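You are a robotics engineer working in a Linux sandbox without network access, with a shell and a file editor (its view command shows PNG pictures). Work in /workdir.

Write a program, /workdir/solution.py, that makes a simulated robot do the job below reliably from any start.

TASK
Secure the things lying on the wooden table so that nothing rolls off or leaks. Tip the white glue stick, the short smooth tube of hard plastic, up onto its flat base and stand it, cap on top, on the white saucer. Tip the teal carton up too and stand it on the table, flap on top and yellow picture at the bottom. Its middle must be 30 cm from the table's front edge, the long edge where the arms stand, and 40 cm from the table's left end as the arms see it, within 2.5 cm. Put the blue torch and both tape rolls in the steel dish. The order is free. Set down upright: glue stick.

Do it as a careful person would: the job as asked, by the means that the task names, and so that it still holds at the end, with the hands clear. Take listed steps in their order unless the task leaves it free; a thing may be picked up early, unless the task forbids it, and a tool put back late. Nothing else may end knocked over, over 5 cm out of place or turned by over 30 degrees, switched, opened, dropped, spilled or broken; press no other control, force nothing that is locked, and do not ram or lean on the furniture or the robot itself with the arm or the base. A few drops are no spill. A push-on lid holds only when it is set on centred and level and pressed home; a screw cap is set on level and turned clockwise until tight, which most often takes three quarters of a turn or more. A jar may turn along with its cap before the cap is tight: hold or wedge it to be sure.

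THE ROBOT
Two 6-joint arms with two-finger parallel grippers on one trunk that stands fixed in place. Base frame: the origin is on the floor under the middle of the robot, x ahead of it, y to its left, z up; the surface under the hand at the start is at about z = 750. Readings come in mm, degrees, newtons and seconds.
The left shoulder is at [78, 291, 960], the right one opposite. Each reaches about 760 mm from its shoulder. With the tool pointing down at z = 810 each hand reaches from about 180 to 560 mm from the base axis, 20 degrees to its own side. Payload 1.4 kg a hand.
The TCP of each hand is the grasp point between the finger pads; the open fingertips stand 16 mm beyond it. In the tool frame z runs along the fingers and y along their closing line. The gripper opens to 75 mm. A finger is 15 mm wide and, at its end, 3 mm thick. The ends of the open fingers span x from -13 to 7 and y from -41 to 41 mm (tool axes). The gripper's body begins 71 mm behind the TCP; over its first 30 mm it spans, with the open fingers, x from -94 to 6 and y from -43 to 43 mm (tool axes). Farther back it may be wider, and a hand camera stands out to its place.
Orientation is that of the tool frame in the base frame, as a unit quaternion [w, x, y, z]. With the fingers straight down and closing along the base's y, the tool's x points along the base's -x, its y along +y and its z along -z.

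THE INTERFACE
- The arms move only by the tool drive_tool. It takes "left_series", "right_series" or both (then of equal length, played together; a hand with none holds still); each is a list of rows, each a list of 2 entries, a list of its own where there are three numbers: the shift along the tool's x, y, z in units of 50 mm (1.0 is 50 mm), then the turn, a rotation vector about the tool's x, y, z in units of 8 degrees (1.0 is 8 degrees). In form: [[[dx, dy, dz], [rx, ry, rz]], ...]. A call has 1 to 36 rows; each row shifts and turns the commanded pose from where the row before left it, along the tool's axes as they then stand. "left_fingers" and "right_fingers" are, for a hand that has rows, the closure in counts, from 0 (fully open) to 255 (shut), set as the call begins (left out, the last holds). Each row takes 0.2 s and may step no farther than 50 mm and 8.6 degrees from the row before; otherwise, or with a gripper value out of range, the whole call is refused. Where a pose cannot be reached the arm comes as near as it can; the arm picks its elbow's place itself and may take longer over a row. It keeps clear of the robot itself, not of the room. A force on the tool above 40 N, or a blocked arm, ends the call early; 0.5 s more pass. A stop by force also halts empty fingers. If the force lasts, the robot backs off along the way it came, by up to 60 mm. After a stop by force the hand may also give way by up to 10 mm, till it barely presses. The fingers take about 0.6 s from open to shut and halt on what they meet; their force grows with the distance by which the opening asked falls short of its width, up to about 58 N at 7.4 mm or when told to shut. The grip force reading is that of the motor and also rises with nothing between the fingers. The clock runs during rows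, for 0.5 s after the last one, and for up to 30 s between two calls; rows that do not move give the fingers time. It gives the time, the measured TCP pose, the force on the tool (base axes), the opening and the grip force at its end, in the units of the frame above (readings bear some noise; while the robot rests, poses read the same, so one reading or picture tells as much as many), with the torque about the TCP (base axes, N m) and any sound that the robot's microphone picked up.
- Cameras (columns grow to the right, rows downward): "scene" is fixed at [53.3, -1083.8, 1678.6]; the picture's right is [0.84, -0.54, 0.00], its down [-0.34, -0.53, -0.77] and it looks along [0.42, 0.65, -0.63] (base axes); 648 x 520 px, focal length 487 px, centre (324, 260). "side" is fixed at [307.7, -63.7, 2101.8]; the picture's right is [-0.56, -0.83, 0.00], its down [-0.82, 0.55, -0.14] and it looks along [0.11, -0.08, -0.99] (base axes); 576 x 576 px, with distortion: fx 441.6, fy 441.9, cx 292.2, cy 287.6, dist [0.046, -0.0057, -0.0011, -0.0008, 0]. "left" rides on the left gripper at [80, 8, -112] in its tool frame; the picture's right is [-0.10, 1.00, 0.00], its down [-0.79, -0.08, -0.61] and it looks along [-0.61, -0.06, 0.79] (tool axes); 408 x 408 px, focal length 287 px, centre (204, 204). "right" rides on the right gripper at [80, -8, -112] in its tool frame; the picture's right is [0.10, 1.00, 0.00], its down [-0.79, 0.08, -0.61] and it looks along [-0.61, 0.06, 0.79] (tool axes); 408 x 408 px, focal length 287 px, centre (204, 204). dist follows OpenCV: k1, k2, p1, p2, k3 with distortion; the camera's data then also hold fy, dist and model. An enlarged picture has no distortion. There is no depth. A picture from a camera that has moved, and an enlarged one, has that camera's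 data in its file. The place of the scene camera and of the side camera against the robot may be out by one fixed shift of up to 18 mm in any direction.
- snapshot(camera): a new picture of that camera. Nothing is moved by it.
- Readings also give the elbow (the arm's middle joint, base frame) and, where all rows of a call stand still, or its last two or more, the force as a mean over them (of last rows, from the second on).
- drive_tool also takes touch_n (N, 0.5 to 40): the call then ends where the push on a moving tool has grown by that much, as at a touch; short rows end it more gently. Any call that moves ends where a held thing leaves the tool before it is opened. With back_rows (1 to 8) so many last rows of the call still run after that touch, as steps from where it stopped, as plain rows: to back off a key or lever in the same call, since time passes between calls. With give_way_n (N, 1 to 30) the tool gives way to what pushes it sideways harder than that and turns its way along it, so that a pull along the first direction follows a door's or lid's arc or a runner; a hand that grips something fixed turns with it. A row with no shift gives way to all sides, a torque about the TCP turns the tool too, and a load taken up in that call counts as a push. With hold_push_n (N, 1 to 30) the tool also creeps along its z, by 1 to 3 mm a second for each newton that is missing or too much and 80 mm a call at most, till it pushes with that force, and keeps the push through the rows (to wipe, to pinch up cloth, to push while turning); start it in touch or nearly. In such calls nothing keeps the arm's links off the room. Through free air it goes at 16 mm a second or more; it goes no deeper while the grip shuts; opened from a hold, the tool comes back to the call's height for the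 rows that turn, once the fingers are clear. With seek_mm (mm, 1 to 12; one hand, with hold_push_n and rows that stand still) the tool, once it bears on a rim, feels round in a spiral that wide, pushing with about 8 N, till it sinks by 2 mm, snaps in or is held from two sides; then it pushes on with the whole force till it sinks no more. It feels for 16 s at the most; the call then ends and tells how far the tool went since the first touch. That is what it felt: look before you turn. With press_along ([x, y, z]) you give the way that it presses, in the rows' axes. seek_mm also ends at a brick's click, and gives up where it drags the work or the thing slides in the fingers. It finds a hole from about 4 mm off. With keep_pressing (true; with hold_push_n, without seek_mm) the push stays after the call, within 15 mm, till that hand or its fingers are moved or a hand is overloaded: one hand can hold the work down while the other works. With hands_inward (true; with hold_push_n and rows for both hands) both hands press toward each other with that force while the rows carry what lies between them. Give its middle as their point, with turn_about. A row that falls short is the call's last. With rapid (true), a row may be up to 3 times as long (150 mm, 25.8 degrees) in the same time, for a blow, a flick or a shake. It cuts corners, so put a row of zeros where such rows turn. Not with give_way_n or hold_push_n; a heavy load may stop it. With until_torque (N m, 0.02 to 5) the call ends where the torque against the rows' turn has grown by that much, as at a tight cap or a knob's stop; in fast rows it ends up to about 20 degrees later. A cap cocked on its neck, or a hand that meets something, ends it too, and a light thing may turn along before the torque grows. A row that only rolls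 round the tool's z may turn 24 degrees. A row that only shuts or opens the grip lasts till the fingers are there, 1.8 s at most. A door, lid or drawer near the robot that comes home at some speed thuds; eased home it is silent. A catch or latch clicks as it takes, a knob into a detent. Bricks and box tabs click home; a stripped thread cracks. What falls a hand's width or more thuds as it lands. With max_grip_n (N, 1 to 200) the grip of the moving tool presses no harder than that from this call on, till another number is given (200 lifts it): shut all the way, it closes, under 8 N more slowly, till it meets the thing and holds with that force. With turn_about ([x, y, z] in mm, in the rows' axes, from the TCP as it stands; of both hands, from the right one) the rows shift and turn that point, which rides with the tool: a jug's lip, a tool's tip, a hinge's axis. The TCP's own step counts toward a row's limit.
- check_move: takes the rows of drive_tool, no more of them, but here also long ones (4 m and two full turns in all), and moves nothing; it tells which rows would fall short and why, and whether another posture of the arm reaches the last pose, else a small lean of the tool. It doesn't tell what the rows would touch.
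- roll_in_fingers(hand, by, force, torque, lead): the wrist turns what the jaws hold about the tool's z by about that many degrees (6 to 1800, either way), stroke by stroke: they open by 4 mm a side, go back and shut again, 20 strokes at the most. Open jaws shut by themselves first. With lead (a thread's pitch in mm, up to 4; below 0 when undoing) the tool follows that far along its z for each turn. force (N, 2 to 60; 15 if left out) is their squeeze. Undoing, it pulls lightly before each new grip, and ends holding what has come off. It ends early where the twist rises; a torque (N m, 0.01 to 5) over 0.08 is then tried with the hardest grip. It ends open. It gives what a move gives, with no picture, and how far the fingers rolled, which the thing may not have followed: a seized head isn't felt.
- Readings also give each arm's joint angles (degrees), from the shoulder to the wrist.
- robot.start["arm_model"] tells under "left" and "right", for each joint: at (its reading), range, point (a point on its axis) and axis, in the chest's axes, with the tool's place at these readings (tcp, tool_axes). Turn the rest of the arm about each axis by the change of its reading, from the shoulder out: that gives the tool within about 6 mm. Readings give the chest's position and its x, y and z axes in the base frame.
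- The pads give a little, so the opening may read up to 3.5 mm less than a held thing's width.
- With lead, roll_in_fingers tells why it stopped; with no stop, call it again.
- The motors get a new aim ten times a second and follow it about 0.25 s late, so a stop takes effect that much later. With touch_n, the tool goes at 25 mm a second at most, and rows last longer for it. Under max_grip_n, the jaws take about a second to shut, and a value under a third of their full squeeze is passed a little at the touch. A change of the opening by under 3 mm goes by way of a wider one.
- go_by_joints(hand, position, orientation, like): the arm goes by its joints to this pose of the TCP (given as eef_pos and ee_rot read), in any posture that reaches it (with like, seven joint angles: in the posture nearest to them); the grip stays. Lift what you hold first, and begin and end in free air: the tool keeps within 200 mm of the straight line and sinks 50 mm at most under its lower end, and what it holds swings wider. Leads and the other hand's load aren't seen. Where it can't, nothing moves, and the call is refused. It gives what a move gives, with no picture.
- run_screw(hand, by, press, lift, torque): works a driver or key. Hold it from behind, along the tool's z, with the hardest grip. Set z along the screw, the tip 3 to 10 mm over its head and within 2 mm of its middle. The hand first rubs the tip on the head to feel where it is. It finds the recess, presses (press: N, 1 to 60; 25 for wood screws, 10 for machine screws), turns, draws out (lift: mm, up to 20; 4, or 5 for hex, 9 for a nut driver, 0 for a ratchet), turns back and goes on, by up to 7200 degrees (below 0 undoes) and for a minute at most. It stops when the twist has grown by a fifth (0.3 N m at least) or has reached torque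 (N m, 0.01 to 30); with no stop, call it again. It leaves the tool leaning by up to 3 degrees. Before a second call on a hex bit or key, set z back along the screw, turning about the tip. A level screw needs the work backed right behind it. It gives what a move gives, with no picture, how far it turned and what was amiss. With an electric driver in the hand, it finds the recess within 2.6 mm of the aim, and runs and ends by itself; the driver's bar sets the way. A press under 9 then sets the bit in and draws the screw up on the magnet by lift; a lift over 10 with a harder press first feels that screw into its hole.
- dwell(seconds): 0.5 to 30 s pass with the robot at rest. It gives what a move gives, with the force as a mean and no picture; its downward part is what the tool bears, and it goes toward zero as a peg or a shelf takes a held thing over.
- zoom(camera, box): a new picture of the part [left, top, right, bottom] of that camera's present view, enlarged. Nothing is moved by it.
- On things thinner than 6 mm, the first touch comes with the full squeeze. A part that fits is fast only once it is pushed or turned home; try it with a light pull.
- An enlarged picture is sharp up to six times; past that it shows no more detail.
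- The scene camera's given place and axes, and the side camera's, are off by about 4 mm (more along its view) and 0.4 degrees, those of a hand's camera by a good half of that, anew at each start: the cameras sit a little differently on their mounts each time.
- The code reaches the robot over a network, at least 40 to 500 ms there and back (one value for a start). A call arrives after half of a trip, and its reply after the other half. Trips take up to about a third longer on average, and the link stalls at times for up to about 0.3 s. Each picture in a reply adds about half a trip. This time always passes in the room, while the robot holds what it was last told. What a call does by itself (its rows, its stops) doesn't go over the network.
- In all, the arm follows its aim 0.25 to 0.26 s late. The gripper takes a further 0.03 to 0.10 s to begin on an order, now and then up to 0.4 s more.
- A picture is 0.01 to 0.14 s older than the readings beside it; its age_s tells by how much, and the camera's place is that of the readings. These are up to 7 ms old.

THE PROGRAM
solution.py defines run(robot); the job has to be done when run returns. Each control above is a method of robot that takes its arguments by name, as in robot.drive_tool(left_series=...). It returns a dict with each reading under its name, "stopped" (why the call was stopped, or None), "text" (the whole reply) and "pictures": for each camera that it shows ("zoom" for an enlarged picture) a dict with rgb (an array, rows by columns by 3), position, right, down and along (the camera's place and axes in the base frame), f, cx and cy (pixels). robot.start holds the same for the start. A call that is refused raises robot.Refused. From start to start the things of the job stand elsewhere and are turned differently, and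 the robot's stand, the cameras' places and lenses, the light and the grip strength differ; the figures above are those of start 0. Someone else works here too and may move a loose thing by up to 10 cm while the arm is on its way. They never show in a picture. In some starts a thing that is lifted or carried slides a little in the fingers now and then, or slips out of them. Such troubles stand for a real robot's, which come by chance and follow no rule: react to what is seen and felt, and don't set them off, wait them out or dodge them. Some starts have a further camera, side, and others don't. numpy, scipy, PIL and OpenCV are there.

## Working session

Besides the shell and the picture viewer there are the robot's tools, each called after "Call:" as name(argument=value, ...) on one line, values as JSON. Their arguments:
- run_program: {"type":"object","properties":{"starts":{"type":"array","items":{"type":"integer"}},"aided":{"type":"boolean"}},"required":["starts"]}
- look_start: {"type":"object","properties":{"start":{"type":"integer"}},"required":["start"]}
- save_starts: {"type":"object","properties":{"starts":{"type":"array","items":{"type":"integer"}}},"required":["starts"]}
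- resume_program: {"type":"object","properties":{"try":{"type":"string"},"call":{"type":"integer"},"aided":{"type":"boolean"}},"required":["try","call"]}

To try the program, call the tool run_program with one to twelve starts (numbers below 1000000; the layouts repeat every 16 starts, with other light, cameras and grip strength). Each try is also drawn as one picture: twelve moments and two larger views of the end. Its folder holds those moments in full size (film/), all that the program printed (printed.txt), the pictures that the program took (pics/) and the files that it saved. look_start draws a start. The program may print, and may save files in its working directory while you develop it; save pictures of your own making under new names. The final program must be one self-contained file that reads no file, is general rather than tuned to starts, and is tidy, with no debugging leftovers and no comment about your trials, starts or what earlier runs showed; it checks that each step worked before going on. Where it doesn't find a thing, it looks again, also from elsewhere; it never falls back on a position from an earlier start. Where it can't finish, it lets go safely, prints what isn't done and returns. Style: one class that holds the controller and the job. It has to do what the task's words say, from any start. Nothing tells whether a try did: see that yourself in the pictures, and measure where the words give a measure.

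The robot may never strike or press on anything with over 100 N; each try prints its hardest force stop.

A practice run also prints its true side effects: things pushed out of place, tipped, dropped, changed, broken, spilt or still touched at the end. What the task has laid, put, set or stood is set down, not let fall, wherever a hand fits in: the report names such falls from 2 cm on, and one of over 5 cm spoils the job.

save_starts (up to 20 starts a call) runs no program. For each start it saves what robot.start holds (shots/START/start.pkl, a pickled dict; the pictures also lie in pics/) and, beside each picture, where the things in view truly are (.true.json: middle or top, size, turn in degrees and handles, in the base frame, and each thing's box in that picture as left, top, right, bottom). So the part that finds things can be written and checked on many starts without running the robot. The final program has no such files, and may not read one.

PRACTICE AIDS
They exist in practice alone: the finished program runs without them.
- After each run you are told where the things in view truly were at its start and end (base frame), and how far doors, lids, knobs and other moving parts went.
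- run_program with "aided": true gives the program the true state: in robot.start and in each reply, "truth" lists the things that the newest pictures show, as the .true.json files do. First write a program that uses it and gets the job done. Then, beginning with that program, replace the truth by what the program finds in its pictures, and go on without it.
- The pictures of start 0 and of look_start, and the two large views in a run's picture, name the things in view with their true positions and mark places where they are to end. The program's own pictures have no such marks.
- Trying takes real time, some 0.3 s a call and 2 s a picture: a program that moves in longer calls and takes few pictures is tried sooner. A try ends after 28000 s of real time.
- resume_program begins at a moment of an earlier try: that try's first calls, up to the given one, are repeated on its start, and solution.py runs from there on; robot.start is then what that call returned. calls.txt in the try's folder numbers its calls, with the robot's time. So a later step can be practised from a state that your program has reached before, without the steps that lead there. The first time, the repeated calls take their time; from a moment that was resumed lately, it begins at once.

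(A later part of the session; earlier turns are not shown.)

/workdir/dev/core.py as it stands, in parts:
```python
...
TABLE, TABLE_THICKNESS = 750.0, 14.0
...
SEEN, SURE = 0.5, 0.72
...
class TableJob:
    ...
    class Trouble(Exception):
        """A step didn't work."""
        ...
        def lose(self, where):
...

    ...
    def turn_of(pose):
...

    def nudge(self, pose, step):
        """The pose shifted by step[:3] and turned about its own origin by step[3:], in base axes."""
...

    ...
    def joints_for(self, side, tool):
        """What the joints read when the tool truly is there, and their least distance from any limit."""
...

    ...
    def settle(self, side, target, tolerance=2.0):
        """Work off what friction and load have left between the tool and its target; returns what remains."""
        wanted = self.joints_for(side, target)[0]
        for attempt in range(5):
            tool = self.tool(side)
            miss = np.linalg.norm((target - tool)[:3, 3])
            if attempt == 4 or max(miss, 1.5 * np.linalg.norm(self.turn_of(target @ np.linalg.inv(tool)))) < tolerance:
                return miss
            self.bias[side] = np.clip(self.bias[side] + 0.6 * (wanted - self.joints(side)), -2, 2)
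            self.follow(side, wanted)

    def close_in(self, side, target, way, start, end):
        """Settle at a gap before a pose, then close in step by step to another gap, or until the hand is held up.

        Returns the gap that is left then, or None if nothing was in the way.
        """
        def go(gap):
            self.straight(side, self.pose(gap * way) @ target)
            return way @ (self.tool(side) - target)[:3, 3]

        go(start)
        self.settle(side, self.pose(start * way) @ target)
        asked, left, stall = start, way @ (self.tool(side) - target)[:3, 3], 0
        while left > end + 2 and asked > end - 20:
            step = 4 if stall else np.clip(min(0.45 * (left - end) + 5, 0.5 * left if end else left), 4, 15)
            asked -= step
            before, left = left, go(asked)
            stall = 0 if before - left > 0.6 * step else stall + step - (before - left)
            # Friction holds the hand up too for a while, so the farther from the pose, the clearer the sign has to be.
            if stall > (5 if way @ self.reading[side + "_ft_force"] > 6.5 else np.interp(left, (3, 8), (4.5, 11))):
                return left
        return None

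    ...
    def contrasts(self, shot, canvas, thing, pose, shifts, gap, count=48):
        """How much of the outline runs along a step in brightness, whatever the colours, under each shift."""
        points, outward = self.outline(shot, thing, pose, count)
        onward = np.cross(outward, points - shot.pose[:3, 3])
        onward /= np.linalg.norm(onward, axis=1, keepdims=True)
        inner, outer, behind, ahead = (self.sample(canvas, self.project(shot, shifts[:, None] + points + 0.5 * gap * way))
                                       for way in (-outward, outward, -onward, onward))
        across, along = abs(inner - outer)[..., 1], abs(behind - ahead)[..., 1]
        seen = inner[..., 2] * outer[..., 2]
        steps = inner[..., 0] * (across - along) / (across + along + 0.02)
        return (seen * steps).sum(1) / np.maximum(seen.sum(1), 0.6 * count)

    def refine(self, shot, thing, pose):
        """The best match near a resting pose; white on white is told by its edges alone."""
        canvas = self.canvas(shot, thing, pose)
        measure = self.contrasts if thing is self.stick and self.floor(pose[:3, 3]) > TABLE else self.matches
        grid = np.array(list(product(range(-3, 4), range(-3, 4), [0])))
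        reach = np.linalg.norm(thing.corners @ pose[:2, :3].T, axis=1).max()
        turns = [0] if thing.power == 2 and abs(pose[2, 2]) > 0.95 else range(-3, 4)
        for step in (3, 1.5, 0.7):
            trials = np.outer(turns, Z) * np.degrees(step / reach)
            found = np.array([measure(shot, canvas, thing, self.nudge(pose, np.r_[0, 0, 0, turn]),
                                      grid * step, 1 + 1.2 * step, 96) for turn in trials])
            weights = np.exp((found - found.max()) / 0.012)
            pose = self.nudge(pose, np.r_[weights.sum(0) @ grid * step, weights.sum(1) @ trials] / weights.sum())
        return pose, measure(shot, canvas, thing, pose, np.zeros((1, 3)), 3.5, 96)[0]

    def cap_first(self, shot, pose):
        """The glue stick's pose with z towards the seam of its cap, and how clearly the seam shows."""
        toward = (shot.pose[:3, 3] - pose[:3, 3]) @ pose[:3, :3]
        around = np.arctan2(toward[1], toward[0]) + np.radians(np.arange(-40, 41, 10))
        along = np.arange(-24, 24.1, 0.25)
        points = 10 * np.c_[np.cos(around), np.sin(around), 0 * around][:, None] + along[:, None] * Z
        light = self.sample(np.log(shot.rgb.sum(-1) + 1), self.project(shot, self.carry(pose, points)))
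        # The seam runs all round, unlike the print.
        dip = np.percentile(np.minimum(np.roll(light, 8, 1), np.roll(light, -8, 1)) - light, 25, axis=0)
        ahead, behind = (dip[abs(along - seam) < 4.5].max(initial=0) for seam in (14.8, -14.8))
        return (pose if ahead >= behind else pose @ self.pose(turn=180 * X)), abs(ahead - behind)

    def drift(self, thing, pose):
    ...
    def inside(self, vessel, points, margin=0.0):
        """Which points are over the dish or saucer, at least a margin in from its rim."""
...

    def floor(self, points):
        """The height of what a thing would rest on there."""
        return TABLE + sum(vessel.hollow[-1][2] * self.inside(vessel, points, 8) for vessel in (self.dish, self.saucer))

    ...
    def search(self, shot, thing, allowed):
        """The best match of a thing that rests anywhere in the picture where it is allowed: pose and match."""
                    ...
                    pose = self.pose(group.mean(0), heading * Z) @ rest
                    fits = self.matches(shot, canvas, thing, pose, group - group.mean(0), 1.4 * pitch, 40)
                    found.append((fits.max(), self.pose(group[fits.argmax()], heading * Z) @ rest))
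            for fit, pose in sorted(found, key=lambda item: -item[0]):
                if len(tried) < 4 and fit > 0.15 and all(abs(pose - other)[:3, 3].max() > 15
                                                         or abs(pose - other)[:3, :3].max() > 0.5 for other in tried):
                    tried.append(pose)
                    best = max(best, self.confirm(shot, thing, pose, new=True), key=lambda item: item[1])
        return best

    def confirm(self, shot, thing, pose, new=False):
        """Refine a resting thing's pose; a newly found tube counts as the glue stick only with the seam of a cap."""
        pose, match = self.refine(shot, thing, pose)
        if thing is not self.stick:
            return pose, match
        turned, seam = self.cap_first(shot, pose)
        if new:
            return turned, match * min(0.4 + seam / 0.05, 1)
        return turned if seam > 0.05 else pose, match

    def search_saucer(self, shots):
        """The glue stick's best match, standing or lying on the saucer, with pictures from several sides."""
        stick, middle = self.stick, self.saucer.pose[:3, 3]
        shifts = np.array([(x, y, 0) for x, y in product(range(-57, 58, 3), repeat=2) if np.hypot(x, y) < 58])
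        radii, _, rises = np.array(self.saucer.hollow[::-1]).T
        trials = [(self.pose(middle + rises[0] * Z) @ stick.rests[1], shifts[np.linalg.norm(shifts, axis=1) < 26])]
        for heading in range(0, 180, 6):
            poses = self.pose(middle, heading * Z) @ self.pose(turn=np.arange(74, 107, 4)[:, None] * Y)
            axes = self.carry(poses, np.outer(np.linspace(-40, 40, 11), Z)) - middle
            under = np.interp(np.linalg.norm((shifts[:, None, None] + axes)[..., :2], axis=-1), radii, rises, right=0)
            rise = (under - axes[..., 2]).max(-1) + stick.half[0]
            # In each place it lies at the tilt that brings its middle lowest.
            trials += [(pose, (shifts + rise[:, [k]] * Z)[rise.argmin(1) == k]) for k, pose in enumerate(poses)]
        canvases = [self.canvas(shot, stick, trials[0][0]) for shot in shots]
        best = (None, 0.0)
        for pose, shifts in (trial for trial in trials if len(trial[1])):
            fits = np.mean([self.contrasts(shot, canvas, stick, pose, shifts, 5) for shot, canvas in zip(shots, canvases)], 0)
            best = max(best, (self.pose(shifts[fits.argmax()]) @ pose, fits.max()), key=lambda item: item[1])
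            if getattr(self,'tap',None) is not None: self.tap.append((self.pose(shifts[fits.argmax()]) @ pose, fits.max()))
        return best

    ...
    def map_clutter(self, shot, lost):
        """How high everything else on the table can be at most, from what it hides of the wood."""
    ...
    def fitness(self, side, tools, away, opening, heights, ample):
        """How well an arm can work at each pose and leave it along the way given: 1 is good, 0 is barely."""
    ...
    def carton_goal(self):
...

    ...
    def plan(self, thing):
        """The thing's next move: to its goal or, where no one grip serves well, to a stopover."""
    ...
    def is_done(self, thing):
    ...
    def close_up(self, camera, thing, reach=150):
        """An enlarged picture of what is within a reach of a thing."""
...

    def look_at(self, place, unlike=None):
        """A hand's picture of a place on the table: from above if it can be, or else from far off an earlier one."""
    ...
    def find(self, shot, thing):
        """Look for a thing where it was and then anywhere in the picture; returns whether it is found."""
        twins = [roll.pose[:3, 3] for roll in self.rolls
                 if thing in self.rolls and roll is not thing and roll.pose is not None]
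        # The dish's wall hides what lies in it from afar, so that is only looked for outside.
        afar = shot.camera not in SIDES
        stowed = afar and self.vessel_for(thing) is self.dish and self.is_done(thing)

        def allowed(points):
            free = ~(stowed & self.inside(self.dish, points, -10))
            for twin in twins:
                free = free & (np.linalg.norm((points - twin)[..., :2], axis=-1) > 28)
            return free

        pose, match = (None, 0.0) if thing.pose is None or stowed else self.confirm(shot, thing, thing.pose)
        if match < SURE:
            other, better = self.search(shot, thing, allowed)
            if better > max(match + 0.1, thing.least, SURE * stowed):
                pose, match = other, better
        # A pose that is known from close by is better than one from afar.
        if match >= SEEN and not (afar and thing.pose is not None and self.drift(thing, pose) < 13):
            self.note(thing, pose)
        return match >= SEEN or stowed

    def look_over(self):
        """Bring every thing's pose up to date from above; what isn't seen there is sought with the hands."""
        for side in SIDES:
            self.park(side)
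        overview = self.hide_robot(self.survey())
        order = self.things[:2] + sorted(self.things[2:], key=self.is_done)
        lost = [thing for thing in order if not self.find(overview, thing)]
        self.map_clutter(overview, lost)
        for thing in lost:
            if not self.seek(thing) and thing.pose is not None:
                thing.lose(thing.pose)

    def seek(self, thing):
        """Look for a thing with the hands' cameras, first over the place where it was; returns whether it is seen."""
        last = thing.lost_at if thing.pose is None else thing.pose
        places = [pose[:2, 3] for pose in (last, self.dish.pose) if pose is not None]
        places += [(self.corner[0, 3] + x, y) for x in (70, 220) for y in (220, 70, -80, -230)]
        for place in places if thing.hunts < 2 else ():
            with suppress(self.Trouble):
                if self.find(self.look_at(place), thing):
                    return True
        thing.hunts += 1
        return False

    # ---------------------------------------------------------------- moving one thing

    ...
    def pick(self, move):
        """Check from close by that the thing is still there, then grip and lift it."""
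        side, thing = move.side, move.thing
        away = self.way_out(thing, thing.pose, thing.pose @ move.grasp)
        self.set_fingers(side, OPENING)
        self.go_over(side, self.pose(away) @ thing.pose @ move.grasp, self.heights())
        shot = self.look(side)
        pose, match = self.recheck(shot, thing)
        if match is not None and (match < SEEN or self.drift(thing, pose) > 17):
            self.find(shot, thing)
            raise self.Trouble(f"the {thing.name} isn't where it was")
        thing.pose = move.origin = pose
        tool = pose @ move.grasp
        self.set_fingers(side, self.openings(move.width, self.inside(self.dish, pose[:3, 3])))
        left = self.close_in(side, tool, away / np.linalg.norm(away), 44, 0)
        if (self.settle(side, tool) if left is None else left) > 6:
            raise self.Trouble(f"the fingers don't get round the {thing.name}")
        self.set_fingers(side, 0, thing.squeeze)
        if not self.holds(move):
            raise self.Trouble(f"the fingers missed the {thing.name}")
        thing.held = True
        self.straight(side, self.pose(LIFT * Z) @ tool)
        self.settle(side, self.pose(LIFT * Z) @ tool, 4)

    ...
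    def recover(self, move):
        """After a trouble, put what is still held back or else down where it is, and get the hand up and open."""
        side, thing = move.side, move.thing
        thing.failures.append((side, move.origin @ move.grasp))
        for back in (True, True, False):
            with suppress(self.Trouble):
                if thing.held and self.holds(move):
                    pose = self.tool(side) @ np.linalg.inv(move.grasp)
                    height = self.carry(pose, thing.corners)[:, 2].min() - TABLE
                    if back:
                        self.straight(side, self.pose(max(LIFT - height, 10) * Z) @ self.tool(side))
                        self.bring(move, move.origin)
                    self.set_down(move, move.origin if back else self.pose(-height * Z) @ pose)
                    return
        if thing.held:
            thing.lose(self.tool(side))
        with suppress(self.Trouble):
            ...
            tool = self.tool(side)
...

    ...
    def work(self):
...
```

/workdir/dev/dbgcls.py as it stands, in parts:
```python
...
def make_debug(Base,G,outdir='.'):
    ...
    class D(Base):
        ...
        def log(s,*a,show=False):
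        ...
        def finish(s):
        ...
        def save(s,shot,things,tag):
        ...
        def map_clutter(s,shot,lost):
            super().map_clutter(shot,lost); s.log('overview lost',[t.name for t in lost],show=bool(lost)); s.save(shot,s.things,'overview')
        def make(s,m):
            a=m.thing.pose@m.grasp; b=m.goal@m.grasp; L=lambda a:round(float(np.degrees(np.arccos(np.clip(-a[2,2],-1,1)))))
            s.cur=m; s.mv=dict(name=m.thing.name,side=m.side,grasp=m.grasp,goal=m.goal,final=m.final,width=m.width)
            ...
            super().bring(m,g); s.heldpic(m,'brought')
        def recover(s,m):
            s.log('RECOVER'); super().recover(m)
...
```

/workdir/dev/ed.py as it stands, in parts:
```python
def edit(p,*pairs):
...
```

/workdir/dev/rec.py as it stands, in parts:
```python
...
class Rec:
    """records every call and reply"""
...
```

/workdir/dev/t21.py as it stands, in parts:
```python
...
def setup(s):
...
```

```bash
cd /workdir/dev; cat > e.py <<'E'
from ed import edit
edit('50_things.py',('''        steps = inner[..., 0] * (across - along) / (across + along + 0.02)
''','''        steps = 1.4 * inner[..., 0] * (across - along) / (across + along + 0.02)
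'''),
('''            if getattr(self,'tap',None) is not None: self.tap.append((self.pose(shifts[fits.argmax()]) @ pose, fits.max()))
''',''),
('''thing is self.stick and self.floor(pose[:3, 3]) > TABLE else''','''self.on_saucer(thing, pose) else'''),
('''    def cap_first(self, shot, pose):
        """The glue stick's pose with z towards the seam of its cap, and how clearly the seam shows."""
''','''    def seam(self, shot, pose):
        """How clearly the seam of the glue stick's cap shows on the side of z; below zero if on the other."""
'''),
('''        return (pose if ahead >= behind else pose @ self.pose(turn=180 * X)), abs(ahead - behind)
''','''        return ahead - behind
'''),
('''        turned, seam = self.cap_first(shot, pose)
        if new:
            return turned, match * min(0.4 + seam / 0.05, 1)
        return turned if seam > 0.05 else pose, match
''','''        seam = self.seam(shot, pose)
        if seam < (0 if new else -0.05):
            pose = pose @ self.pose(turn=180 * X)
        return pose, match * (min(0.4 + abs(seam) / 0.05, 1) if new else 1)
'''),
('''    def floor(self, points):''','''    def on_saucer(self, thing, pose):
        return thing is self.stick and pose is not None and self.inside(self.saucer, pose[:3, 3])

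    def floor(self, points):'''),
('''        return best

    def find_corner''','''        pose, match = best
        if match and sum(self.seam(shot, pose) for shot in shots) < -0.1:
            pose = pose @ self.pose(turn=180 * X)
        return pose, match

    def find_corner'''))
edit('70_job.py',('''            free = ~(stowed & self.inside(self.dish, points, -10))
''','''            free = ~(stowed & self.inside(self.dish, points, -10))
            free &= ~((thing is self.stick) & self.inside(self.saucer, points))
'''),
('''        pose, match = (None, 0.0) if thing.pose is None or stowed else self.confirm(shot, thing, thing.pose)
''','''        pose, match = None, 0.0
        if not (thing.pose is None or stowed or self.on_saucer(thing, thing.pose)):
            pose, match = self.confirm(shot, thing, thing.pose)
'''),
('''                thing.lose(thing.pose)

    def seek(self, thing):''','''                thing.lose(thing.pose)
        self.map_clutter(overview, [])

    def inspect_saucer(self):
        """See from three sides whether the glue stick stands or lies on the saucer; returns whether it is there."""
        shots = [self.close_up("scene", self.saucer, 100)]
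        for _ in range(2):
            side = self.look_at(self.saucer.pose[:2, 3], shots[-1] if shots[1:] else None).camera
            shots.append(self.close_up(side, self.saucer, 100))
        pose, match = self.search_saucer(shots)
        if match >= SEEN:
            self.stick.pose = pose
        return match >= SEEN

    def seek(self, thing):'''),
('''        for place in places if thing.hunts < 2 else ():
''','''        if thing is self.stick and last is not None and self.inside(self.saucer, last[:3, 3], -60):
            with suppress(self.Trouble):
                if self.inspect_saucer():
                    return True
        for place in places if thing.hunts < 2 else ():
'''),
('''        thing.failures.append((side, move.origin @ move.grasp))
''','''        thing.failures.append((side, move.origin @ move.grasp))
        self.bias[side] = np.zeros(6)
'''))
edit('20_motion.py',('''            if attempt == 4 or max(miss, 1.5 * np.linalg.norm(self.turn_of(target @ np.linalg.inv(tool)))) < tolerance:
                return miss
''','''            skew = np.linalg.norm(self.turn_of(target @ np.linalg.inv(tool)))
            if attempt == 4 or max(miss, 1.5 * skew) < tolerance:
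                return miss
            if miss > 12 and np.linalg.norm(self.reading[side + "_ft_force"]) > 15 or attempt and miss > 12:
                raise self.Trouble(f"something is in the way of the {side} arm")
'''))
E
python3 e.py; cat src/*.py > core.py; grep -h "  settle" /workdir/runs/01[0-2]*/dbg.txt | python3 -c "
import sys,re,numpy as np
R=[]
for l in sys.stdin:
    v=re.findall(r'\[([^\]]*)\]',l); a=np.array(v[1].split(),float); b=np.array(v[2].split(),float); R.append((np.linalg.norm(a),np.linalg.norm(b),int(re.search(r'calls (\d+)',l)[1])))
R=np.array(R); print(len(R),np.percentile(R,[50,90,99,100],axis=0)); print(R[R[:,0]>9])"
cat > t50.py <<'E'
import sys; sys.path.insert(0,'dev')
from t21 import *
rng=np.random.default_rng(0); res=[]
for s in map(int,sys.argv[1:]):
    j=setup(s); out=f'{s} sx {j.saucer.pose[:2,3]}:'
    j.carton.pose=j.pose(j.carton_goal(),rng.uniform(0,360)*Z)@j.carton.rests[2]
    for t in (j.torch,*j.rolls): t.pose=None
    for h in range(0,360,60):
        h=h+rng.uniform(0,60); d=j.pose(turn=h*Z)[:3,0]
        j.stick.pose=j.pose(j.saucer.pose[:3,3]+d*rng.uniform(24,34)+22.5*Z,h*Z)@j.pose(turn=79*Y)
        m=j.plan(j.stick); out+=f' {h:.0f}:'+('NONE' if m is None else f'{m.value:.2f}'); res.append(m is not None)
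    print(out,flush=True)
print(np.mean(res))
E
cd /workdir; (python3 dev/t50.py 0 1 2 3 4 5 6 7 > /tmp/a.txt &  python3 dev/t50.py 8 9 10 11 12 13 14 15 > /tmp/b.txt; wait); cat /tmp/a.txt /tmp/b.txt
```

```text
418 [[ 2.01370267  1.42126269  0.        ]
 [ 6.40345047  2.62609312  2.        ]
 [15.68646569  3.93284889  4.        ]
 [21.22875408  6.96347614  4.        ]]
[[17.43272784  2.30434372  2.        ]
 [ 9.47048045  3.27108545  1.        ]
 [13.97247294  3.32565783  2.        ]
 [10.25962962  1.64316767  2.        ]
 [21.22875408  2.14242853  3.        ]
 [15.27907065  3.13368792  1.        ]
 [16.02685247  3.02158899  3.        ]
 [12.00416594  3.51567917  1.        ]
 [ 9.03880523  1.90262976  1.        ]
 [ 9.65712172  1.20415946  2.        ]
 [ 9.5713113   2.96310648  1.        ]
 [11.26454615  3.81313519  1.        ]
 [10.9402925   2.23830293  2.        ]
 [15.76990805  1.17473401  1.        ]
 [ 9.4308006   3.84447656  1.        ]
 [ 9.16842407  2.31732605  1.        ]
 [ 9.27038295  2.06397674  1.        ]
 [11.24544352  3.13209195  2.        ]
 [17.81039023  1.34907376  3.        ]
 [ 9.39467935  3.95094925  2.        ]
 [ 9.74987179  1.41774469  4.        ]]
0 sx [577. 160.]: 16:0.03 61:-0.26 175:0.51 224:0.56 296:-0.27 300:-0.29
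1 sx [524. 133.]: 44:0.06 112:0.51 138:0.51 182:0.68 280:-0.11 337:0.01
2 sx [581. 178.]: 59:-0.21 99:0.54 143:0.68 223:0.56 259:NONE 353:-0.33
3 sx [587. 167.]: 34:-0.12 96:0.58 143:0.45 194:0.51 245:NONE 347:0.02
4 sx [533. 203.]: 4:0.03 69:0.47 168:0.59 183:0.51 252:0.70 335:0.01
5 sx [543. 140.]: 12:-0.24 82:0.78 158:0.45 206:0.44 270:0.05 337:-0.29
6 sx [623. 219.]: 28:NONE 90:NONE 167:0.51 224:0.48 296:-0.22 344:NONE
7 sx [631. 123.]: 1:NONE 119:0.39 129:0.38 233:NONE 269:NONE 348:NONE
0.8125
8 sx [569.  51.]: 16:-0.02 61:NONE 175:0.51 224:0.05 296:NONE 300:NONE
9 sx [575. 172.]: 44:0.04 112:0.53 138:0.51 182:0.68 280:-0.16 337:0.01
10 sx [500. 227.]: 59:0.24 99:0.54 143:0.80 223:0.53 259:0.56 353:-0.22
11 sx [632. 248.]: 34:-0.23 96:NONE 143:0.45 194:0.51 245:NONE 347:-0.01
12 sx [554. 108.]: 4:0.03 69:NONE 168:0.59 183:0.51 252:NONE 335:0.01
13 sx [513. 188.]: 12:-0.21 82:0.77 158:0.45 206:0.44 270:0.26 337:-0.22
14 sx [621. 171.]: 28:NONE 90:NONE 167:0.50 224:0.54 296:-0.23 344:NONE
15 sx [552. 175.]: 1:-0.19 119:0.41 129:0.41 233:0.51 269:0.05 348:-0.25
0.7916666666666666
```

```bash
cd /workdir/runs; python3 - <<'E'
import glob,re,numpy as np
for f in sorted(glob.glob('01[0-2]*/dbg.txt')):
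    L=open(f).read().split('\n'); mv=''
    for i,l in enumerate(L):
        if ' lean ' in l: mv=l.split('] ',1)[1][:32]
        if '  settle' in l:
            v=re.findall(r'\[([^\]]*)\]',l); a=np.array(v[1].split(),float)
            if np.linalg.norm(a)>10.5:
                print(f[:11],mv); prev=[x for x in L[:i] if '  settle' in x][-1]
                print('    prev bias',prev.split('bias')[1])
                for x in L[i-4:i+1]:
                    if 'confirm' not in x and 'fingers' not in x: print('   ',x.split('] ',1)[1][:150])
E
```

```text
010_start16 torch r goal v1.16 lean 43>43 [ 
    prev bias  [-0.   0.1  0.7 -0.3  0.2  0.1]
      close_in left None
      settle [-1.5  1.   3.7] -> [ 1.1 -0.8  0.3] [-0.2  0.  -0.1] calls 3 bias [-0.   0.1  0.7 -0.3  0.2  0.1]
      straight [393.8 235.4 825.7] miss [ -2.5  -4.7 -16.6] F [ 3.1  6.2 -3.1] w 28.4
      settle [ -2.5  -4.7 -16.6] -> [-0.1  0.1  2.3] [ 0.3 -0.3 -0.2] calls 2 bias [ 0.1 -1.4  0.8 -0.9  0.2  0.1]
010_start16 glue  r goal v1.36 lean 30>60 [5
    prev bias  [-0.2  0.6  0.3  0.6 -1.2  0.1]
      close_in left None
      settle [2.4 3.9 6.2] -> [1.5 2.9 4.9] [ 0.5 -0.5 -0.2] calls 4 bias [-0.2  0.6  0.3  0.6 -1.2  0.1]
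      straight [341.  116.5 819.9] miss [ -3.7  -4.5 -12.7] F [ 0.9  4.  -2.4] w 19.7
      settle [ -3.7  -4.5 -12.7] -> [-1.1 -1.2 -2.9] [-0.4  0.5  0.1] calls 2 bias [-0.1 -0.4  0.3  0.2  0.1 -0. ]
010_start17 glue  r goal v0.61 lean 25>65 [5
    prev bias  [-0.2  1.5  0.3 -1.1 -1.3 -0.3]
      close_in left None
      settle [0.9 0.9 7.3] -> [0.7 0.9 5.8] [ 0.1 -0.9 -0.1] calls 4 bias [-0.2  1.5  0.3 -1.1 -1.3 -0.3]
      straight [307.  178.  820.2] miss [ -1.9  -3.2 -20.9] F [ 0.6  1.1 -2.7] w 19.8
      settle [ -1.9  -3.2 -20.9] -> [ 0.3  0.3 -2.1] [-0.1 -0.1  0.1] calls 3 bias [ 0.  -0.3  0.4 -0.6  0.2 -0.2]
010_start18 torch r goal v1.30 lean 38>38 [ 
    prev bias  [-0.1  0.   0.6 -0.4  0.1 -0.2]
      close_in left None
      settle [-0.1  2.   3.5] -> [1.7 0.1 0.1] [ 0.3 -0.2  0. ] calls 1 bias [-0.1  0.   0.6 -0.4  0.1 -0.2]
      straight [430.6 176.3 826.2] miss [ -3.2  -3.6 -14.5] F [ 0.4 -2.1 -3. ] w 28.9
      settle [ -3.2  -3.6 -14.5] -> [ 0.9 -2.6 -1.5] [-0.7  0.6 -0. ] calls 1 bias [-0.1 -0.5 -0.1  0.   0.  -0.2]
010_start18 glue  r goal v1.36 lean 30>60 [5
    prev bias  [-0.3  1.3  0.3 -0.1 -1.4 -0.3]
      close_in left None
      settle [0.3 1.  6.4] -> [1.3 2.4 5. ] [ 0.3 -0.8 -0. ] calls 4 bias [-0.3  1.3  0.3 -0.1 -1.4 -0.3]
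      straight [324.7  63.8 819.9] miss [ -2.6  -5.3 -14.9] F [-0.6  1.8 -3.3] w 19.8
      settle [ -2.6  -5.3 -14.9] -> [-0.9 -1.6 -2.4] [-0.3  0.5  0.1] calls 3 bias [ 0.1 -0.1 -0.3  0.3  0.2  0.1]
010_start19 carto l goal v0.89 lean 35>55 [5
    prev bias  [0. 0. 0. 0. 0. 0.]
      straight [437.9  82.2 771. ] miss [0.4 1.2 5.7] F [-4.8  1.1  7. ] w 74.8
      close_in left 5.707675559815016
      straight [437.9  82.2 823. ] miss [ -3.9   3.5 -10.8] F [-0.2  0.  -3.1] w 56.1
      settle [ -3.9   3.5 -10.8] -> [-0.4  1.4 -3.2] [ 1.1  0.1 -0.1] calls 1 bias [ 0.  -0.5 -0.3 -0.  -0.7 -0.2]
011_start22 carto l goal v0.76 lean 45>45 [5
    prev bias  [0. 0. 0. 0. 0. 0.]
      close_in left None
      settle [-1.   0.4 -1.5] -> [-1.   0.4 -1.5] [0.  0.1 0.1] calls 0 bias [0. 0. 0. 0. 0. 0.]
      straight [437.6  61.6 823.3] miss [-5.8  3.5 -9. ] F [-3.9  1.3 -3. ] w 57.5
      settle [-5.8  3.5 -9. ] -> [-0.6  0.7 -3.7] [0.5 0.6 0.1] calls 1 bias [ 0.  -0.4 -0.5 -0.1 -0.1  0. ]
011_start23 carto r stop v0.86 lean 25>25 [4
    prev bias  [ 0.   0.1 -0.5  0.2  0.   0.1]
      close_in left None
      settle [-1.9 -1.5 -2.4] -> [0.  0.1 0.8] [-0.2  0.1 -0.1] calls 1 bias [ 0.   0.1 -0.5  0.2  0.   0.1]
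      straight [499.   14.  824.5] miss [ -2.4  -2.8 -10.3] F [ 2.   0.9 -3.5] w 57.3
      settle [ -2.4  -2.8 -10.3] -> [ 0.1 -1.  -2. ] [-0.2  0.2 -0.2] calls 2 bias [ 0.  -1.1 -0.1 -0.3 -0.   0.1]
011_start23 carto l goal v1.40 lean 20>70 [6
    prev bias  [ 0.   0.3 -0.1  0.2 -0.   0. ]
      close_in left None
      settle [ 1.9 -0.1  3.9] -> [-1.1 -0.5 -1.4] [ 0.  -0.2 -0.1] calls 3 bias [ 0.   0.3 -0.1  0.2 -0.   0. ]
      straight [476.8 -36.8 823.4] miss [ -6.    5.  -13.7] F [-1.7  0.9 -3.3] w 54.3
      settle [ -6.    5.  -13.7] -> [-1.1 -0.1 -0.4] [ 0.5  0.3 -0.2] calls 1 bias [ 0.1 -0.1 -1.3  0.5 -0.  -0. ]
012_start27 carto l goal v0.98 lean 30>60 [6
    prev bias  [ 0.2  0.2 -0.2 -0.2  0.  -0.1]
      close_in left None
      settle [-2.8  0.   1.8] -> [-0.1 -0.5 -0.8] [-0. -0.  0.] calls 2 bias [ 0.2  0.2 -0.2 -0.2  0.  -0.1]
      straight [457.   77.6 823. ] miss [-5.5  3.9 -9. ] F [-2.1  1.1 -2. ] w 55.7
      settle [-5.5  3.9 -9. ] -> [ 0.4  1.7 -2.6] [ 0.6 -0.1  0.2] calls 2 bias [ 0.1 -0.3 -0.8 -0.1 -0.7 -0. ]
012_start27 torch r goal v0.68 lean 42>42 [ 
    prev bias  [-0.1  0.3 -0.2 -0.  -0.3 -0. ]
      close_in left None
      settle [ 0.2  0.1 -0.8] -> [ 0.2  0.1 -0.8] [0.  0.1 0.1] calls 0 bias [-0.1  0.3 -0.2 -0.  -0.3 -0. ]
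      straight [422.2 206.7 825.8] miss [ -3.   -7.  -16.1] F [ 1.5  1.7 -3.4] w 28.6
      settle [ -3.   -7.  -16.1] -> [-0.2 -0.3 -1.3] [0.1 0.3 0.7] calls 3 bias [-0.  -1.  -0.3 -0.7 -0.2 -0.1]
```

```bash
cd /workdir/runs; cat 01[0-2]*/dbg.txt | python3 -c "
import sys,re,numpy as np
F=[np.array(re.search(r'F \[([^\]]*)\]',l)[1].split(),float) for l in sys.stdin if ' F [' in l]
n=np.linalg.norm(F,axis=1); print(len(n),np.percentile(n,[50,90,99,99.8,100]))"
cd /workdir/dev; cat > e.py <<'E'
from ed import edit
edit('20_motion.py',('''        wanted = self.joints_for(side, target)[0]
        for attempt in range(5):
            tool = self.tool(side)
            miss = np.linalg.norm((target - tool)[:3, 3])
''','''        wanted, miss = self.joints_for(side, target)[0], np.inf
        for attempt in range(5):
            tool = self.tool(side)
            before, miss = miss, np.linalg.norm((target - tool)[:3, 3])
'''),
('''            if attempt == 4 or max(miss, 1.5 * skew) < tolerance:
                return miss
            if miss > 12 and np.linalg.norm(self.reading[side + "_ft_force"]) > 15 or attempt and miss > 12:
                raise self.Trouble(f"something is in the way of the {side} arm")
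''','''            if miss > max(12, 0.85 * before) or np.linalg.norm(self.reading[side + "_ft_force"]) > 26:
                raise self.Trouble(f"something is in the way of the {side} arm")
            if attempt == 4 or max(miss, 1.5 * skew) < tolerance:
                return miss
'''),
('''            step = 4 if stall else np.clip(min(0.45 * (left - end) + 5, 0.5 * left if end else left), 4, 15)
''','''            # The steps get shorter as the pose comes near, the more so if it is to be passed.
            step = 4 if stall else np.clip(0.5 * left if end else min(0.45 * left + 5, left), 4, 15)
'''))
edit('70_job.py',('''        thing.held = True
''','''        thing.held, self.bias[side] = True, np.zeros(6)
'''))
E
python3 e.py; cat src/*.py > core.py; cat > dbgf.py <<'E'
from rec import Rec
from dbgcls import make_debug
def run(robot):
    import traceback
    D=make_debug(TableJob,globals())
    rng=np.random.default_rng(int(abs(robot.start['left_eef_pos'][0])*10))
    class F(D):
        def undone(s): return [t for t in (s.carton,s.stick) if not s.is_done(t)]
        def heldpic(s,*a): pass
        def set_down(s,move,goal,leeway=np.inf):
            t=move.thing
            if move.final and leeway<99 and t is s.stick and getattr(t,'faulted',0)<2:
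                t.faulted=getattr(t,'faulted',0)+1; y=(goal@move.grasp)[:3,1]
                G=[s.nudge(goal,np.r_[*rng.uniform(-6,6,2),1,y*w*rng.uniform(17,21)]) for w in rng.permutation([-1,1])]
                ok=s.fitness(move.side,np.array(G)@move.grasp,20*Z,40,move.heights,8); g=G[int(ok[0]<0.3)]
                s.log('FAULT',t.name,ok,show=True)
                super().set_down(move,g,30); t.pose=goal
            else: super().set_down(move,goal,leeway)
    R=Rec(robot); j=F(R)
    try: j.work()
    except Exception: print(traceback.format_exc()[-900:])
    finally: R.save(); j.finish()
E
python3 - <<'E'
s=open('dbgcls.py').read()
s=s.replace('''        def recover(s,m):''','''        def search_saucer(s,shots):
            p,m=super().search_saucer(shots)
            s.log('saucer',None if p is None else (p[:3,3].round(),p[:3,2].round(1)),round(float(m),2),show=True)
            for sh in shots: s.save(sh,[SimpleNamespace(**{**vars(s.stick),'pose':p,'match':m})],'saucer')
            return p,m
        def recover(s,m):''')
s=s.replace("super().map_clutter(shot,lost); s.log(","super().map_clutter(shot,lost)\n            if getattr(s,'lastov',None) is shot: return\n            s.lastov=shot; s.log(")
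open('dbgcls.py','w').write(s)
E
./build.sh dbgf.py; cp core.py core16.py
```

```text
1467 [ 2.79105715  7.10957034 12.96856387 15.21826953 15.65918261]
```

Call:
run_program(starts=[1,4,10,13,15,2])

```text
start 1: the program ran to its end; ended at 397 s after 167 calls; force stops 0; side effects: none; picture: runs/016_start1/film.png
truly, at the start (base frame, mm): glue stick middle [264.0, 118.0, 760.0], turned -90.0 degrees; saucer top [524.0, 133.0, 755.0], turned 153.0 degrees; cough syrup carton middle [350.0, 1.0, 771.0], turned 0.0 degrees; table top top [665.0, -250.0, 750.0], turned -90.0 degrees; pocket torch middle [431.0, 291.0, 767.0], turned -139.0 degrees; dressing dish top [371.0, -201.0, 754.0], turned -51.0 degrees; plaster tape roll middle [238.0, -50.0, 762.0], turned 137.0 degrees; plaster tape roll middle [213.0, -133.0, 762.0], turned -7.0 degrees; carton flap middle [350.0, 73.0, 771.0], turned to -0.0 degrees (shut 0.0, open 88.0); steel dressing dish middle [371.0, -201.0, 769.0], turned -51.0 degrees; glue stick cap middle [232.0, 118.0, 760.0], turned -90.0 degrees; torch switch middle [429.0, 290.0, 784.0], slid to 0.0 (shut 0.0, open 8.0); saucer middle [524.0, 133.0, 759.0], turned 153.0 degrees; long wrapped bandage middle [516.0, -266.0, 762.0]; long gauze roll middle [668.0, 90.0, 763.0]; torn foil wrapper middle [612.0, -319.0, 753.0]
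truly, at the end (base frame, mm): glue stick middle [550.0, 126.0, 772.0], turned 88.0 degrees; saucer top [524.0, 133.0, 755.0], turned 153.0 degrees; cough syrup carton middle [508.0, -49.0, 821.0], turned -111.0 degrees; table top top [665.0, -250.0, 750.0], turned -90.0 degrees; pocket torch middle [431.0, 291.0, 767.0], turned -139.0 degrees; dressing dish top [371.0, -201.0, 754.0], turned -51.0 degrees; plaster tape roll middle [238.0, -50.0, 762.0], turned 137.0 degrees; plaster tape roll middle [213.0, -133.0, 762.0], turned -7.0 degrees
truly, parts that move: carton flap turns from 0 (shut) to 88 (open) degrees: -0 at the start, -0 to -0 on the way, -0 at the end; torch switch slides from 0 (shut) to 8 (open) mm: 0 at the start, 0 to 0 on the way, 0 at the end; red latch turns from 0 (shut) to 70 (open) degrees: 0 at the start, 0 to 0 on the way, 0 at the end; clear case lid turns from 0 (shut) to 95 (open) degrees: -0 at the start, -0 to -0 on the way, -0 at the end; first-aid box lid turns from 0 (shut) to 90 (open) degrees: -0 at the start, -0 to -0 on the way, -0 at the end
corner [186.8 349.2 750. ] 0.29 sights 12
carto r goal v1.28 lean 5>85 [489. -49. 821.]
glue  l stop v0.89 lean 0>0 [318. 110. 760.]
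glue  l goal v1.36 lean 30>60 [515. 130. 796.]
FAULT glue stick [-4.   1.2]
overview lost ['glue stick']
saucer (array([542., 127., 773.]), array([1. , 0. , 0.1])) 0.46
Not done: glue stick.

start 4: the program ran to its end; ended at 597 s after 245 calls; force stops 0; side effects: none; picture: runs/016_start4/film.png
truly, at the start (base frame, mm): glue stick middle [314.0, 168.0, 760.0], turned -90.0 degrees; saucer top [533.0, 203.0, 755.0], turned 8.0 degrees; cough syrup carton middle [400.0, 51.0, 771.0], turned 0.0 degrees; table top top [715.0, -200.0, 750.0], turned -90.0 degrees; pocket torch middle [398.0, 359.0, 767.0], turned -27.0 degrees; dressing dish top [411.0, -116.0, 754.0], turned -9.0 degrees; plaster tape roll middle [327.0, 122.0, 762.0], turned 4.0 degrees; plaster tape roll middle [296.0, -14.0, 762.0], turned 3.0 degrees; steel dressing dish middle [411.0, -116.0, 769.0], turned -9.0 degrees; carton flap middle [400.0, 123.0, 771.0], turned to -0.0 degrees (shut 0.0, open 88.0); glue stick cap middle [282.0, 168.0, 760.0], turned -90.0 degrees; torch switch middle [400.0, 358.0, 784.0], slid to 0.0 (shut 0.0, open 8.0); saucer middle [533.0, 203.0, 759.0], turned 8.0 degrees; long wrapped bandage middle [566.0, -216.0, 762.0]
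truly, at the end (base frame, mm): glue stick middle [534.0, 200.0, 791.0], turned 157.0 degrees; saucer top [533.0, 203.0, 755.0], turned 8.0 degrees; cough syrup carton middle [550.0, 0.0, 821.0], turned 170.0 degrees; table top top [715.0, -200.0, 750.0], turned -90.0 degrees; pocket torch middle [398.0, 359.0, 767.0], turned -27.0 degrees; dressing dish top [411.0, -116.0, 754.0], turned -9.0 degrees; plaster tape roll middle [327.0, 122.0, 762.0], turned 4.0 degrees; plaster tape roll middle [296.0, -14.0, 762.0], turned 3.0 degrees
truly, parts that move: carton flap turns from 0 (shut) to 88 (open) degrees: -0 at the start, -0 to -0 on the way, -0 at the end; torch switch slides from 0 (shut) to 8 (open) mm: 0 at the start, 0 to 0 on the way, 0 at the end; clear case lid turns from 0 (shut) to 95 (open) degrees: -0 at the start, -0 to -0 on the way, -0 at the end; red latch turns from 0 (shut) to 70 (open) degrees: 0 at the start, 0 to 0 on the way, 0 at the end
corner [239.3 396.1 750. ] 0.29 sights 12
carto l goal v1.28 lean 25>65 [541.  -2. 821.]
glue  r goal v0.97 lean 25>65 [527. 202. 796.]
FAULT glue stick [-5. -3.]
Trouble: something is in the way of the right arm.
glue  r goal v0.51 lean 25>65 [527. 202. 796.]
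FAULT glue stick [-2.6 -4.7]
Trouble: the glue stick doesn't come to rest where it should.
glue  l stop v0.68 lean 10>10 [370. 187. 760.]
glue  l goal v1.29 lean 40>50 [527. 202. 796.]
overview lost ['glue stick']
saucer (array([527., 199., 796.]), array([0., 0., 1.])) 0.63
All is done.

start 10: the program ran to its end; ended at 747 s after 326 calls; force stops 0; side effects: none; picture: runs/016_start10/film.png
truly, at the start (base frame, mm): glue stick middle [264.0, 118.0, 760.0], turned -90.0 degrees; saucer top [500.0, 227.0, 755.0], turned 46.0 degrees; cough syrup carton middle [350.0, 1.0, 771.0], turned 0.0 degrees; table top top [665.0, -250.0, 750.0], turned -90.0 degrees; pocket torch middle [259.0, 241.0, 767.0], turned -178.0 degrees; dressing dish top [360.0, -321.0, 754.0], turned -36.0 degrees; plaster tape roll middle [217.0, 54.0, 762.0], turned -91.0 degrees; plaster tape roll middle [214.0, -244.0, 762.0], turned -109.0 degrees; carton flap middle [350.0, 73.0, 771.0], turned to -0.0 degrees (shut 0.0, open 88.0); glue stick cap middle [232.0, 118.0, 760.0], turned -90.0 degrees; torch switch middle [256.0, 241.0, 784.0], slid to 0.0 (shut 0.0, open 8.0); steel dressing dish middle [360.0, -321.0, 769.0], turned -36.0 degrees; saucer middle [500.0, 227.0, 759.0], turned 46.0 degrees; long wrapped bandage middle [516.0, -266.0, 762.0]; red latch middle [710.0, -113.0, 848.0], turned to 0.0 degrees (shut 0.0, open 70.0); long gauze roll middle [668.0, 90.0, 763.0]
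truly, at the end (base frame, mm): glue stick middle [500.0, 225.0, 791.0], turned 121.0 degrees; saucer top [500.0, 227.0, 755.0], turned 47.0 degrees; cough syrup carton middle [493.0, -47.0, 821.0], turned -111.0 degrees; table top top [665.0, -250.0, 750.0], turned -90.0 degrees; pocket torch middle [259.0, 241.0, 767.0], turned -178.0 degrees; dressing dish top [360.0, -321.0, 754.0], turned -36.0 degrees; plaster tape roll middle [215.0, 59.0, 762.0], turned -91.0 degrees; plaster tape roll middle [214.0, -244.0, 762.0], turned -109.0 degrees
truly, parts that move: carton flap turns from 0 (shut) to 88 (open) degrees: -0 at the start, -0 to -0 on the way, -0 at the end; torch switch slides from 0 (shut) to 8 (open) mm: 0 at the start, 0 to 0 on the way, 0 at the end; red latch turns from 0 (shut) to 70 (open) degrees: 0 at the start, 0 to 0 on the way, 0 at the end; clear case lid turns from 0 (shut) to 95 (open) degrees: -0 at the start, -0 to -0 on the way, -0 at the end; first-aid box lid turns from 0 (shut) to 90 (open) degrees: -0 at the start, -0 to -0 on the way, -0 at the end
corner [198.9 344.  750. ] 0.34 sights 12
carto r goal v1.28 lean 5>85 [501. -54. 821.]
glue  l stop v0.89 lean 0>0 [300.  75. 760.]
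glue  l goal v1.36 lean 30>60 [502. 225. 796.]
Trouble: the fingers don't get round the glue stick.
glue  l goal v1.14 lean 40>50 [502. 225. 796.]
FAULT glue stick [-2.8  1.2]
overview lost ['glue stick']
saucer (array([514., 240., 772.]), array([0.7, 0.7, 0.1])) 0.71
glue  l stop v0.22 lean 12>20 [389. 255. 760.]
glue  l goal v1.36 lean 30>60 [502. 225. 796.]
FAULT glue stick [ 1.2 -3.7]
overview lost ['glue stick']
saucer (array([526., 225., 772.]), array([0.9, 0.3, 0.1])) 0.8
glue  l stop v-0.12 lean 18>10 [389. 255. 760.]
glue  l goal v1.36 lean 30>60 [502. 225. 796.]
overview lost ['glue stick']
saucer (array([502., 222., 796.]), array([0., 0., 1.])) 0.57
All is done.

start 13: the program ran to its end; ended at 391 s after 170 calls; force stops 0; side effects: none; picture: runs/016_start13/film.png
truly, at the start (base frame, mm): glue stick middle [313.0, 168.0, 760.0], turned -90.0 degrees; saucer top [513.0, 188.0, 755.0], turned 84.0 degrees; cough syrup carton middle [400.0, 51.0, 771.0], turned 0.0 degrees; table top top [715.0, -200.0, 750.0], turned -90.0 degrees; pocket torch middle [353.0, 349.0, 767.0], turned -1.0 degrees; dressing dish top [404.0, -229.0, 754.0], turned 107.0 degrees; plaster tape roll middle [315.0, 94.0, 762.0], turned 47.0 degrees; plaster tape roll middle [324.0, -11.0, 762.0], turned 4.0 degrees; torch switch middle [356.0, 349.0, 784.0], slid to 0.0 (shut 0.0, open 8.0); glue stick cap middle [281.0, 168.0, 760.0], turned -90.0 degrees; carton flap middle [400.0, 123.0, 771.0], turned to -0.0 degrees (shut 0.0, open 88.0); steel dressing dish middle [404.0, -229.0, 769.0], turned 107.0 degrees; saucer middle [513.0, 188.0, 759.0], turned 84.0 degrees; long wrapped bandage middle [566.0, -216.0, 762.0]
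truly, at the end (base frame, mm): glue stick middle [523.0, 166.0, 771.0], turned 3.0 degrees; saucer top [513.0, 188.0, 755.0], turned 84.0 degrees; cough syrup carton middle [541.0, -2.0, 821.0], turned 170.0 degrees; table top top [715.0, -200.0, 750.0], turned -90.0 degrees; pocket torch middle [353.0, 349.0, 767.0], turned -1.0 degrees; dressing dish top [404.0, -229.0, 754.0], turned 107.0 degrees; plaster tape roll middle [315.0, 94.0, 762.0], turned 47.0 degrees; plaster tape roll middle [324.0, -11.0, 762.0], turned 4.0 degrees
truly, parts that move: torch switch slides from 0 (shut) to 8 (open) mm: 0 at the start, 0 to 0 on the way, 0 at the end; carton flap turns from 0 (shut) to 88 (open) degrees: -0 at the start, -0 to -0 on the way, -0 at the end; clear case lid turns from 0 (shut) to 95 (open) degrees: -0 at the start, -0 to -0 on the way, -0 at the end; red latch turns from 0 (shut) to 70 (open) degrees: 0 at the start, 0 to 0 on the way, 0 at the end; first-aid box lid turns from 0 (shut) to 90 (open) degrees: -0 at the start, -0 to -0 on the way, -0 at the end
corner [237.4 393.7 750. ] -0.22 sights 12
carto l goal v1.06 lean 35>55 [527.  -7. 821.]
glue  l stop v0.90 lean 0>0 [336. 153. 760.]
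glue  l goal v1.33 lean 35>55 [503. 179. 796.]
FAULT glue stick [-2.9  1.2]
overview lost ['glue stick']
saucer (array([515., 158., 772.]), array([ 0.1, -1. ,  0.1])) 0.44
Not done: glue stick.

start 15: the program ran to its end; ended at 527 s after 230 calls; force stops 0; side effects: none; picture: runs/016_start15/film.png
truly, at the start (base frame, mm): glue stick middle [314.0, 168.0, 760.0], turned -90.0 degrees; saucer top [552.0, 175.0, 755.0], turned 180.0 degrees; cough syrup carton middle [400.0, 51.0, 771.0], turned 0.0 degrees; table top top [715.0, -200.0, 750.0], turned -90.0 degrees; pocket torch middle [475.0, 353.0, 767.0], turned 111.0 degrees; dressing dish top [411.0, -223.0, 754.0], turned 165.0 degrees; plaster tape roll middle [303.0, 5.0, 762.0], turned -102.0 degrees; plaster tape roll middle [275.0, -109.0, 762.0], turned 90.0 degrees; glue stick cap middle [282.0, 168.0, 760.0], turned -90.0 degrees; carton flap middle [400.0, 123.0, 771.0], turned to -0.0 degrees (shut 0.0, open 88.0); steel dressing dish middle [411.0, -223.0, 769.0], turned 165.0 degrees; torch switch middle [475.0, 355.0, 784.0], slid to 0.0 (shut 0.0, open 8.0); saucer middle [552.0, 175.0, 759.0], turned 180.0 degrees; long wrapped bandage middle [566.0, -216.0, 762.0]
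truly, at the end (base frame, mm): glue stick middle [531.0, 162.0, 772.0], turned 107.0 degrees; saucer top [552.0, 175.0, 755.0], turned 180.0 degrees; cough syrup carton middle [543.0, -6.0, 821.0], turned -60.0 degrees; table top top [715.0, -200.0, 750.0], turned -90.0 degrees; pocket torch middle [475.0, 353.0, 767.0], turned 111.0 degrees; dressing dish top [411.0, -223.0, 754.0], turned 165.0 degrees; plaster tape roll middle [303.0, 5.0, 762.0], turned -102.0 degrees; plaster tape roll middle [275.0, -109.0, 762.0], turned 90.0 degrees
truly, parts that move: carton flap turns from 0 (shut) to 88 (open) degrees: -0 at the start, -0 to -0 on the way, -0 at the end; torch switch slides from 0 (shut) to 8 (open) mm: 0 at the start, 0 to 0 on the way, 0 at the end; clear case lid turns from 0 (shut) to 95 (open) degrees: -0 at the start, -0 to -0 on the way, -0 at the end; red latch turns from 0 (shut) to 70 (open) degrees: 0 at the start, 0 to 0 on the way, 0 at the end; first-aid box lid turns from 0 (shut) to 90 (open) degrees: -0 at the start, -0 to -0 on the way, -0 at the end
corner [263.1 406.4 750. ] -0.06 sights 12
carto l goal v1.01 lean 45>45 [558.  -2. 821.]
glue  r goal v0.99 lean 25>65 [569. 181. 796.]
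FAULT glue stick [-5.4 -1.1]
Trouble: something is in the way of the right arm.
glue  l stop v0.91 lean 0>0 [363. 136. 760.]
glue  r goal v1.36 lean 30>60 [569. 181. 796.]
FAULT glue stick [-4.  -3.6]
overview lost ['glue stick']
saucer (array([542., 163., 773.]), array([-0.9, -0.3,  0.2])) 0.64
glue  l goal v0.21 lean 23>55 [569. 181. 796.]
Trouble: the glue stick isn't where it was.
overview lost ['glue stick']
saucer (array([542., 163., 773.]), array([-0.9, -0.3,  0.2])) 0.64
glue  l goal v0.13 lean 38>40 [569. 181. 796.]
Trouble: the glue stick isn't where it was.
overview lost ['glue stick']
saucer (array([542., 163., 773.]), array([-0.9, -0.3,  0.2])) 0.67
Not done: glue stick.

start 2: the program ran to its end; ended at 580 s after 288 calls; force stops 0; side effects: none; picture: runs/016_start2/film.png
truly, at the start (base frame, mm): glue stick middle [314.0, 68.0, 760.0], turned -90.0 degrees; saucer top [581.0, 178.0, 755.0], turned -3.0 degrees; cough syrup carton middle [400.0, -49.0, 771.0], turned 0.0 degrees; table top top [715.0, -300.0, 750.0], turned -90.0 degrees; pocket torch middle [417.0, 159.0, 767.0], turned -150.0 degrees; dressing dish top [430.0, -308.0, 754.0], turned 121.0 degrees; plaster tape roll middle [307.0, -28.0, 762.0], turned 111.0 degrees; plaster tape roll middle [282.0, -185.0, 762.0], turned -153.0 degrees; glue stick cap middle [282.0, 68.0, 760.0], turned -90.0 degrees; steel dressing dish middle [430.0, -308.0, 769.0], turned 121.0 degrees; torch switch middle [415.0, 158.0, 784.0], slid to 0.0 (shut 0.0, open 8.0); carton flap middle [400.0, 23.0, 771.0], turned to -0.0 degrees (shut 0.0, open 88.0); long wrapped bandage middle [566.0, -316.0, 762.0]; saucer middle [581.0, 178.0, 759.0], turned -3.0 degrees;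 torn foil wrapper middle [662.0, -369.0, 753.0]; paper scrap middle [628.0, -433.0, 754.0]
truly, at the end (base frame, mm): glue stick middle [584.0, 173.0, 791.0], turned 166.0 degrees; saucer top [581.0, 178.0, 755.0], turned -3.0 degrees; cough syrup carton middle [545.0, -95.0, 821.0], turned -130.0 degrees; table top top [715.0, -300.0, 750.0], turned -90.0 degrees; pocket torch middle [417.0, 159.0, 767.0], turned -150.0 degrees; dressing dish top [430.0, -308.0, 754.0], turned 121.0 degrees; plaster tape roll middle [307.0, -28.0, 762.0], turned 111.0 degrees; plaster tape roll middle [282.0, -185.0, 762.0], turned -153.0 degrees
truly, parts that move: torch switch slides from 0 (shut) to 8 (open) mm: 0 at the start, 0 to 0 on the way, 0 at the end; carton flap turns from 0 (shut) to 88 (open) degrees: -0 at the start, -0 to -0 on the way, -0 at the end; red latch turns from 0 (shut) to 70 (open) degrees: 0 at the start, 0 to 0 on the way, 0 at the end; first-aid box lid turns from 0 (shut) to 90 (open) degrees: -0 at the start, -0 to -0 on the way, -0 at the end
corner [242.4 302.2 750. ] -0.44 sights 12
carto r goal v1.29 lean 15>75 [ 539. -100.  821.]
glue  l stop v0.91 lean 0>0 [341.  61. 760.]
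glue  r goal v1.36 lean 30>60 [576. 175. 796.]
FAULT glue stick [-3.6 -3.9]
Trouble: the glue stick doesn't come to rest where it should.
glue  l goal v1.33 lean 35>55 [576. 175. 796.]
FAULT glue stick [-3.   1.2]
overview lost ['glue stick']
saucer (array([591., 199., 773.]), array([0.6, 0.8, 0.2])) 0.74
glue  l stop v-0.10 lean 17>5 [491.  90. 760.]
overview lost ['glue stick']
saucer (array([591., 193., 775.]), array([-0.9,  0.5,  0. ])) 0.34
glue  l goal v1.21 lean 35>55 [576. 175. 796.]
overview lost ['glue stick']
saucer (array([579., 172., 796.]), array([0., 0., 1.])) 0.59
All is done.
```

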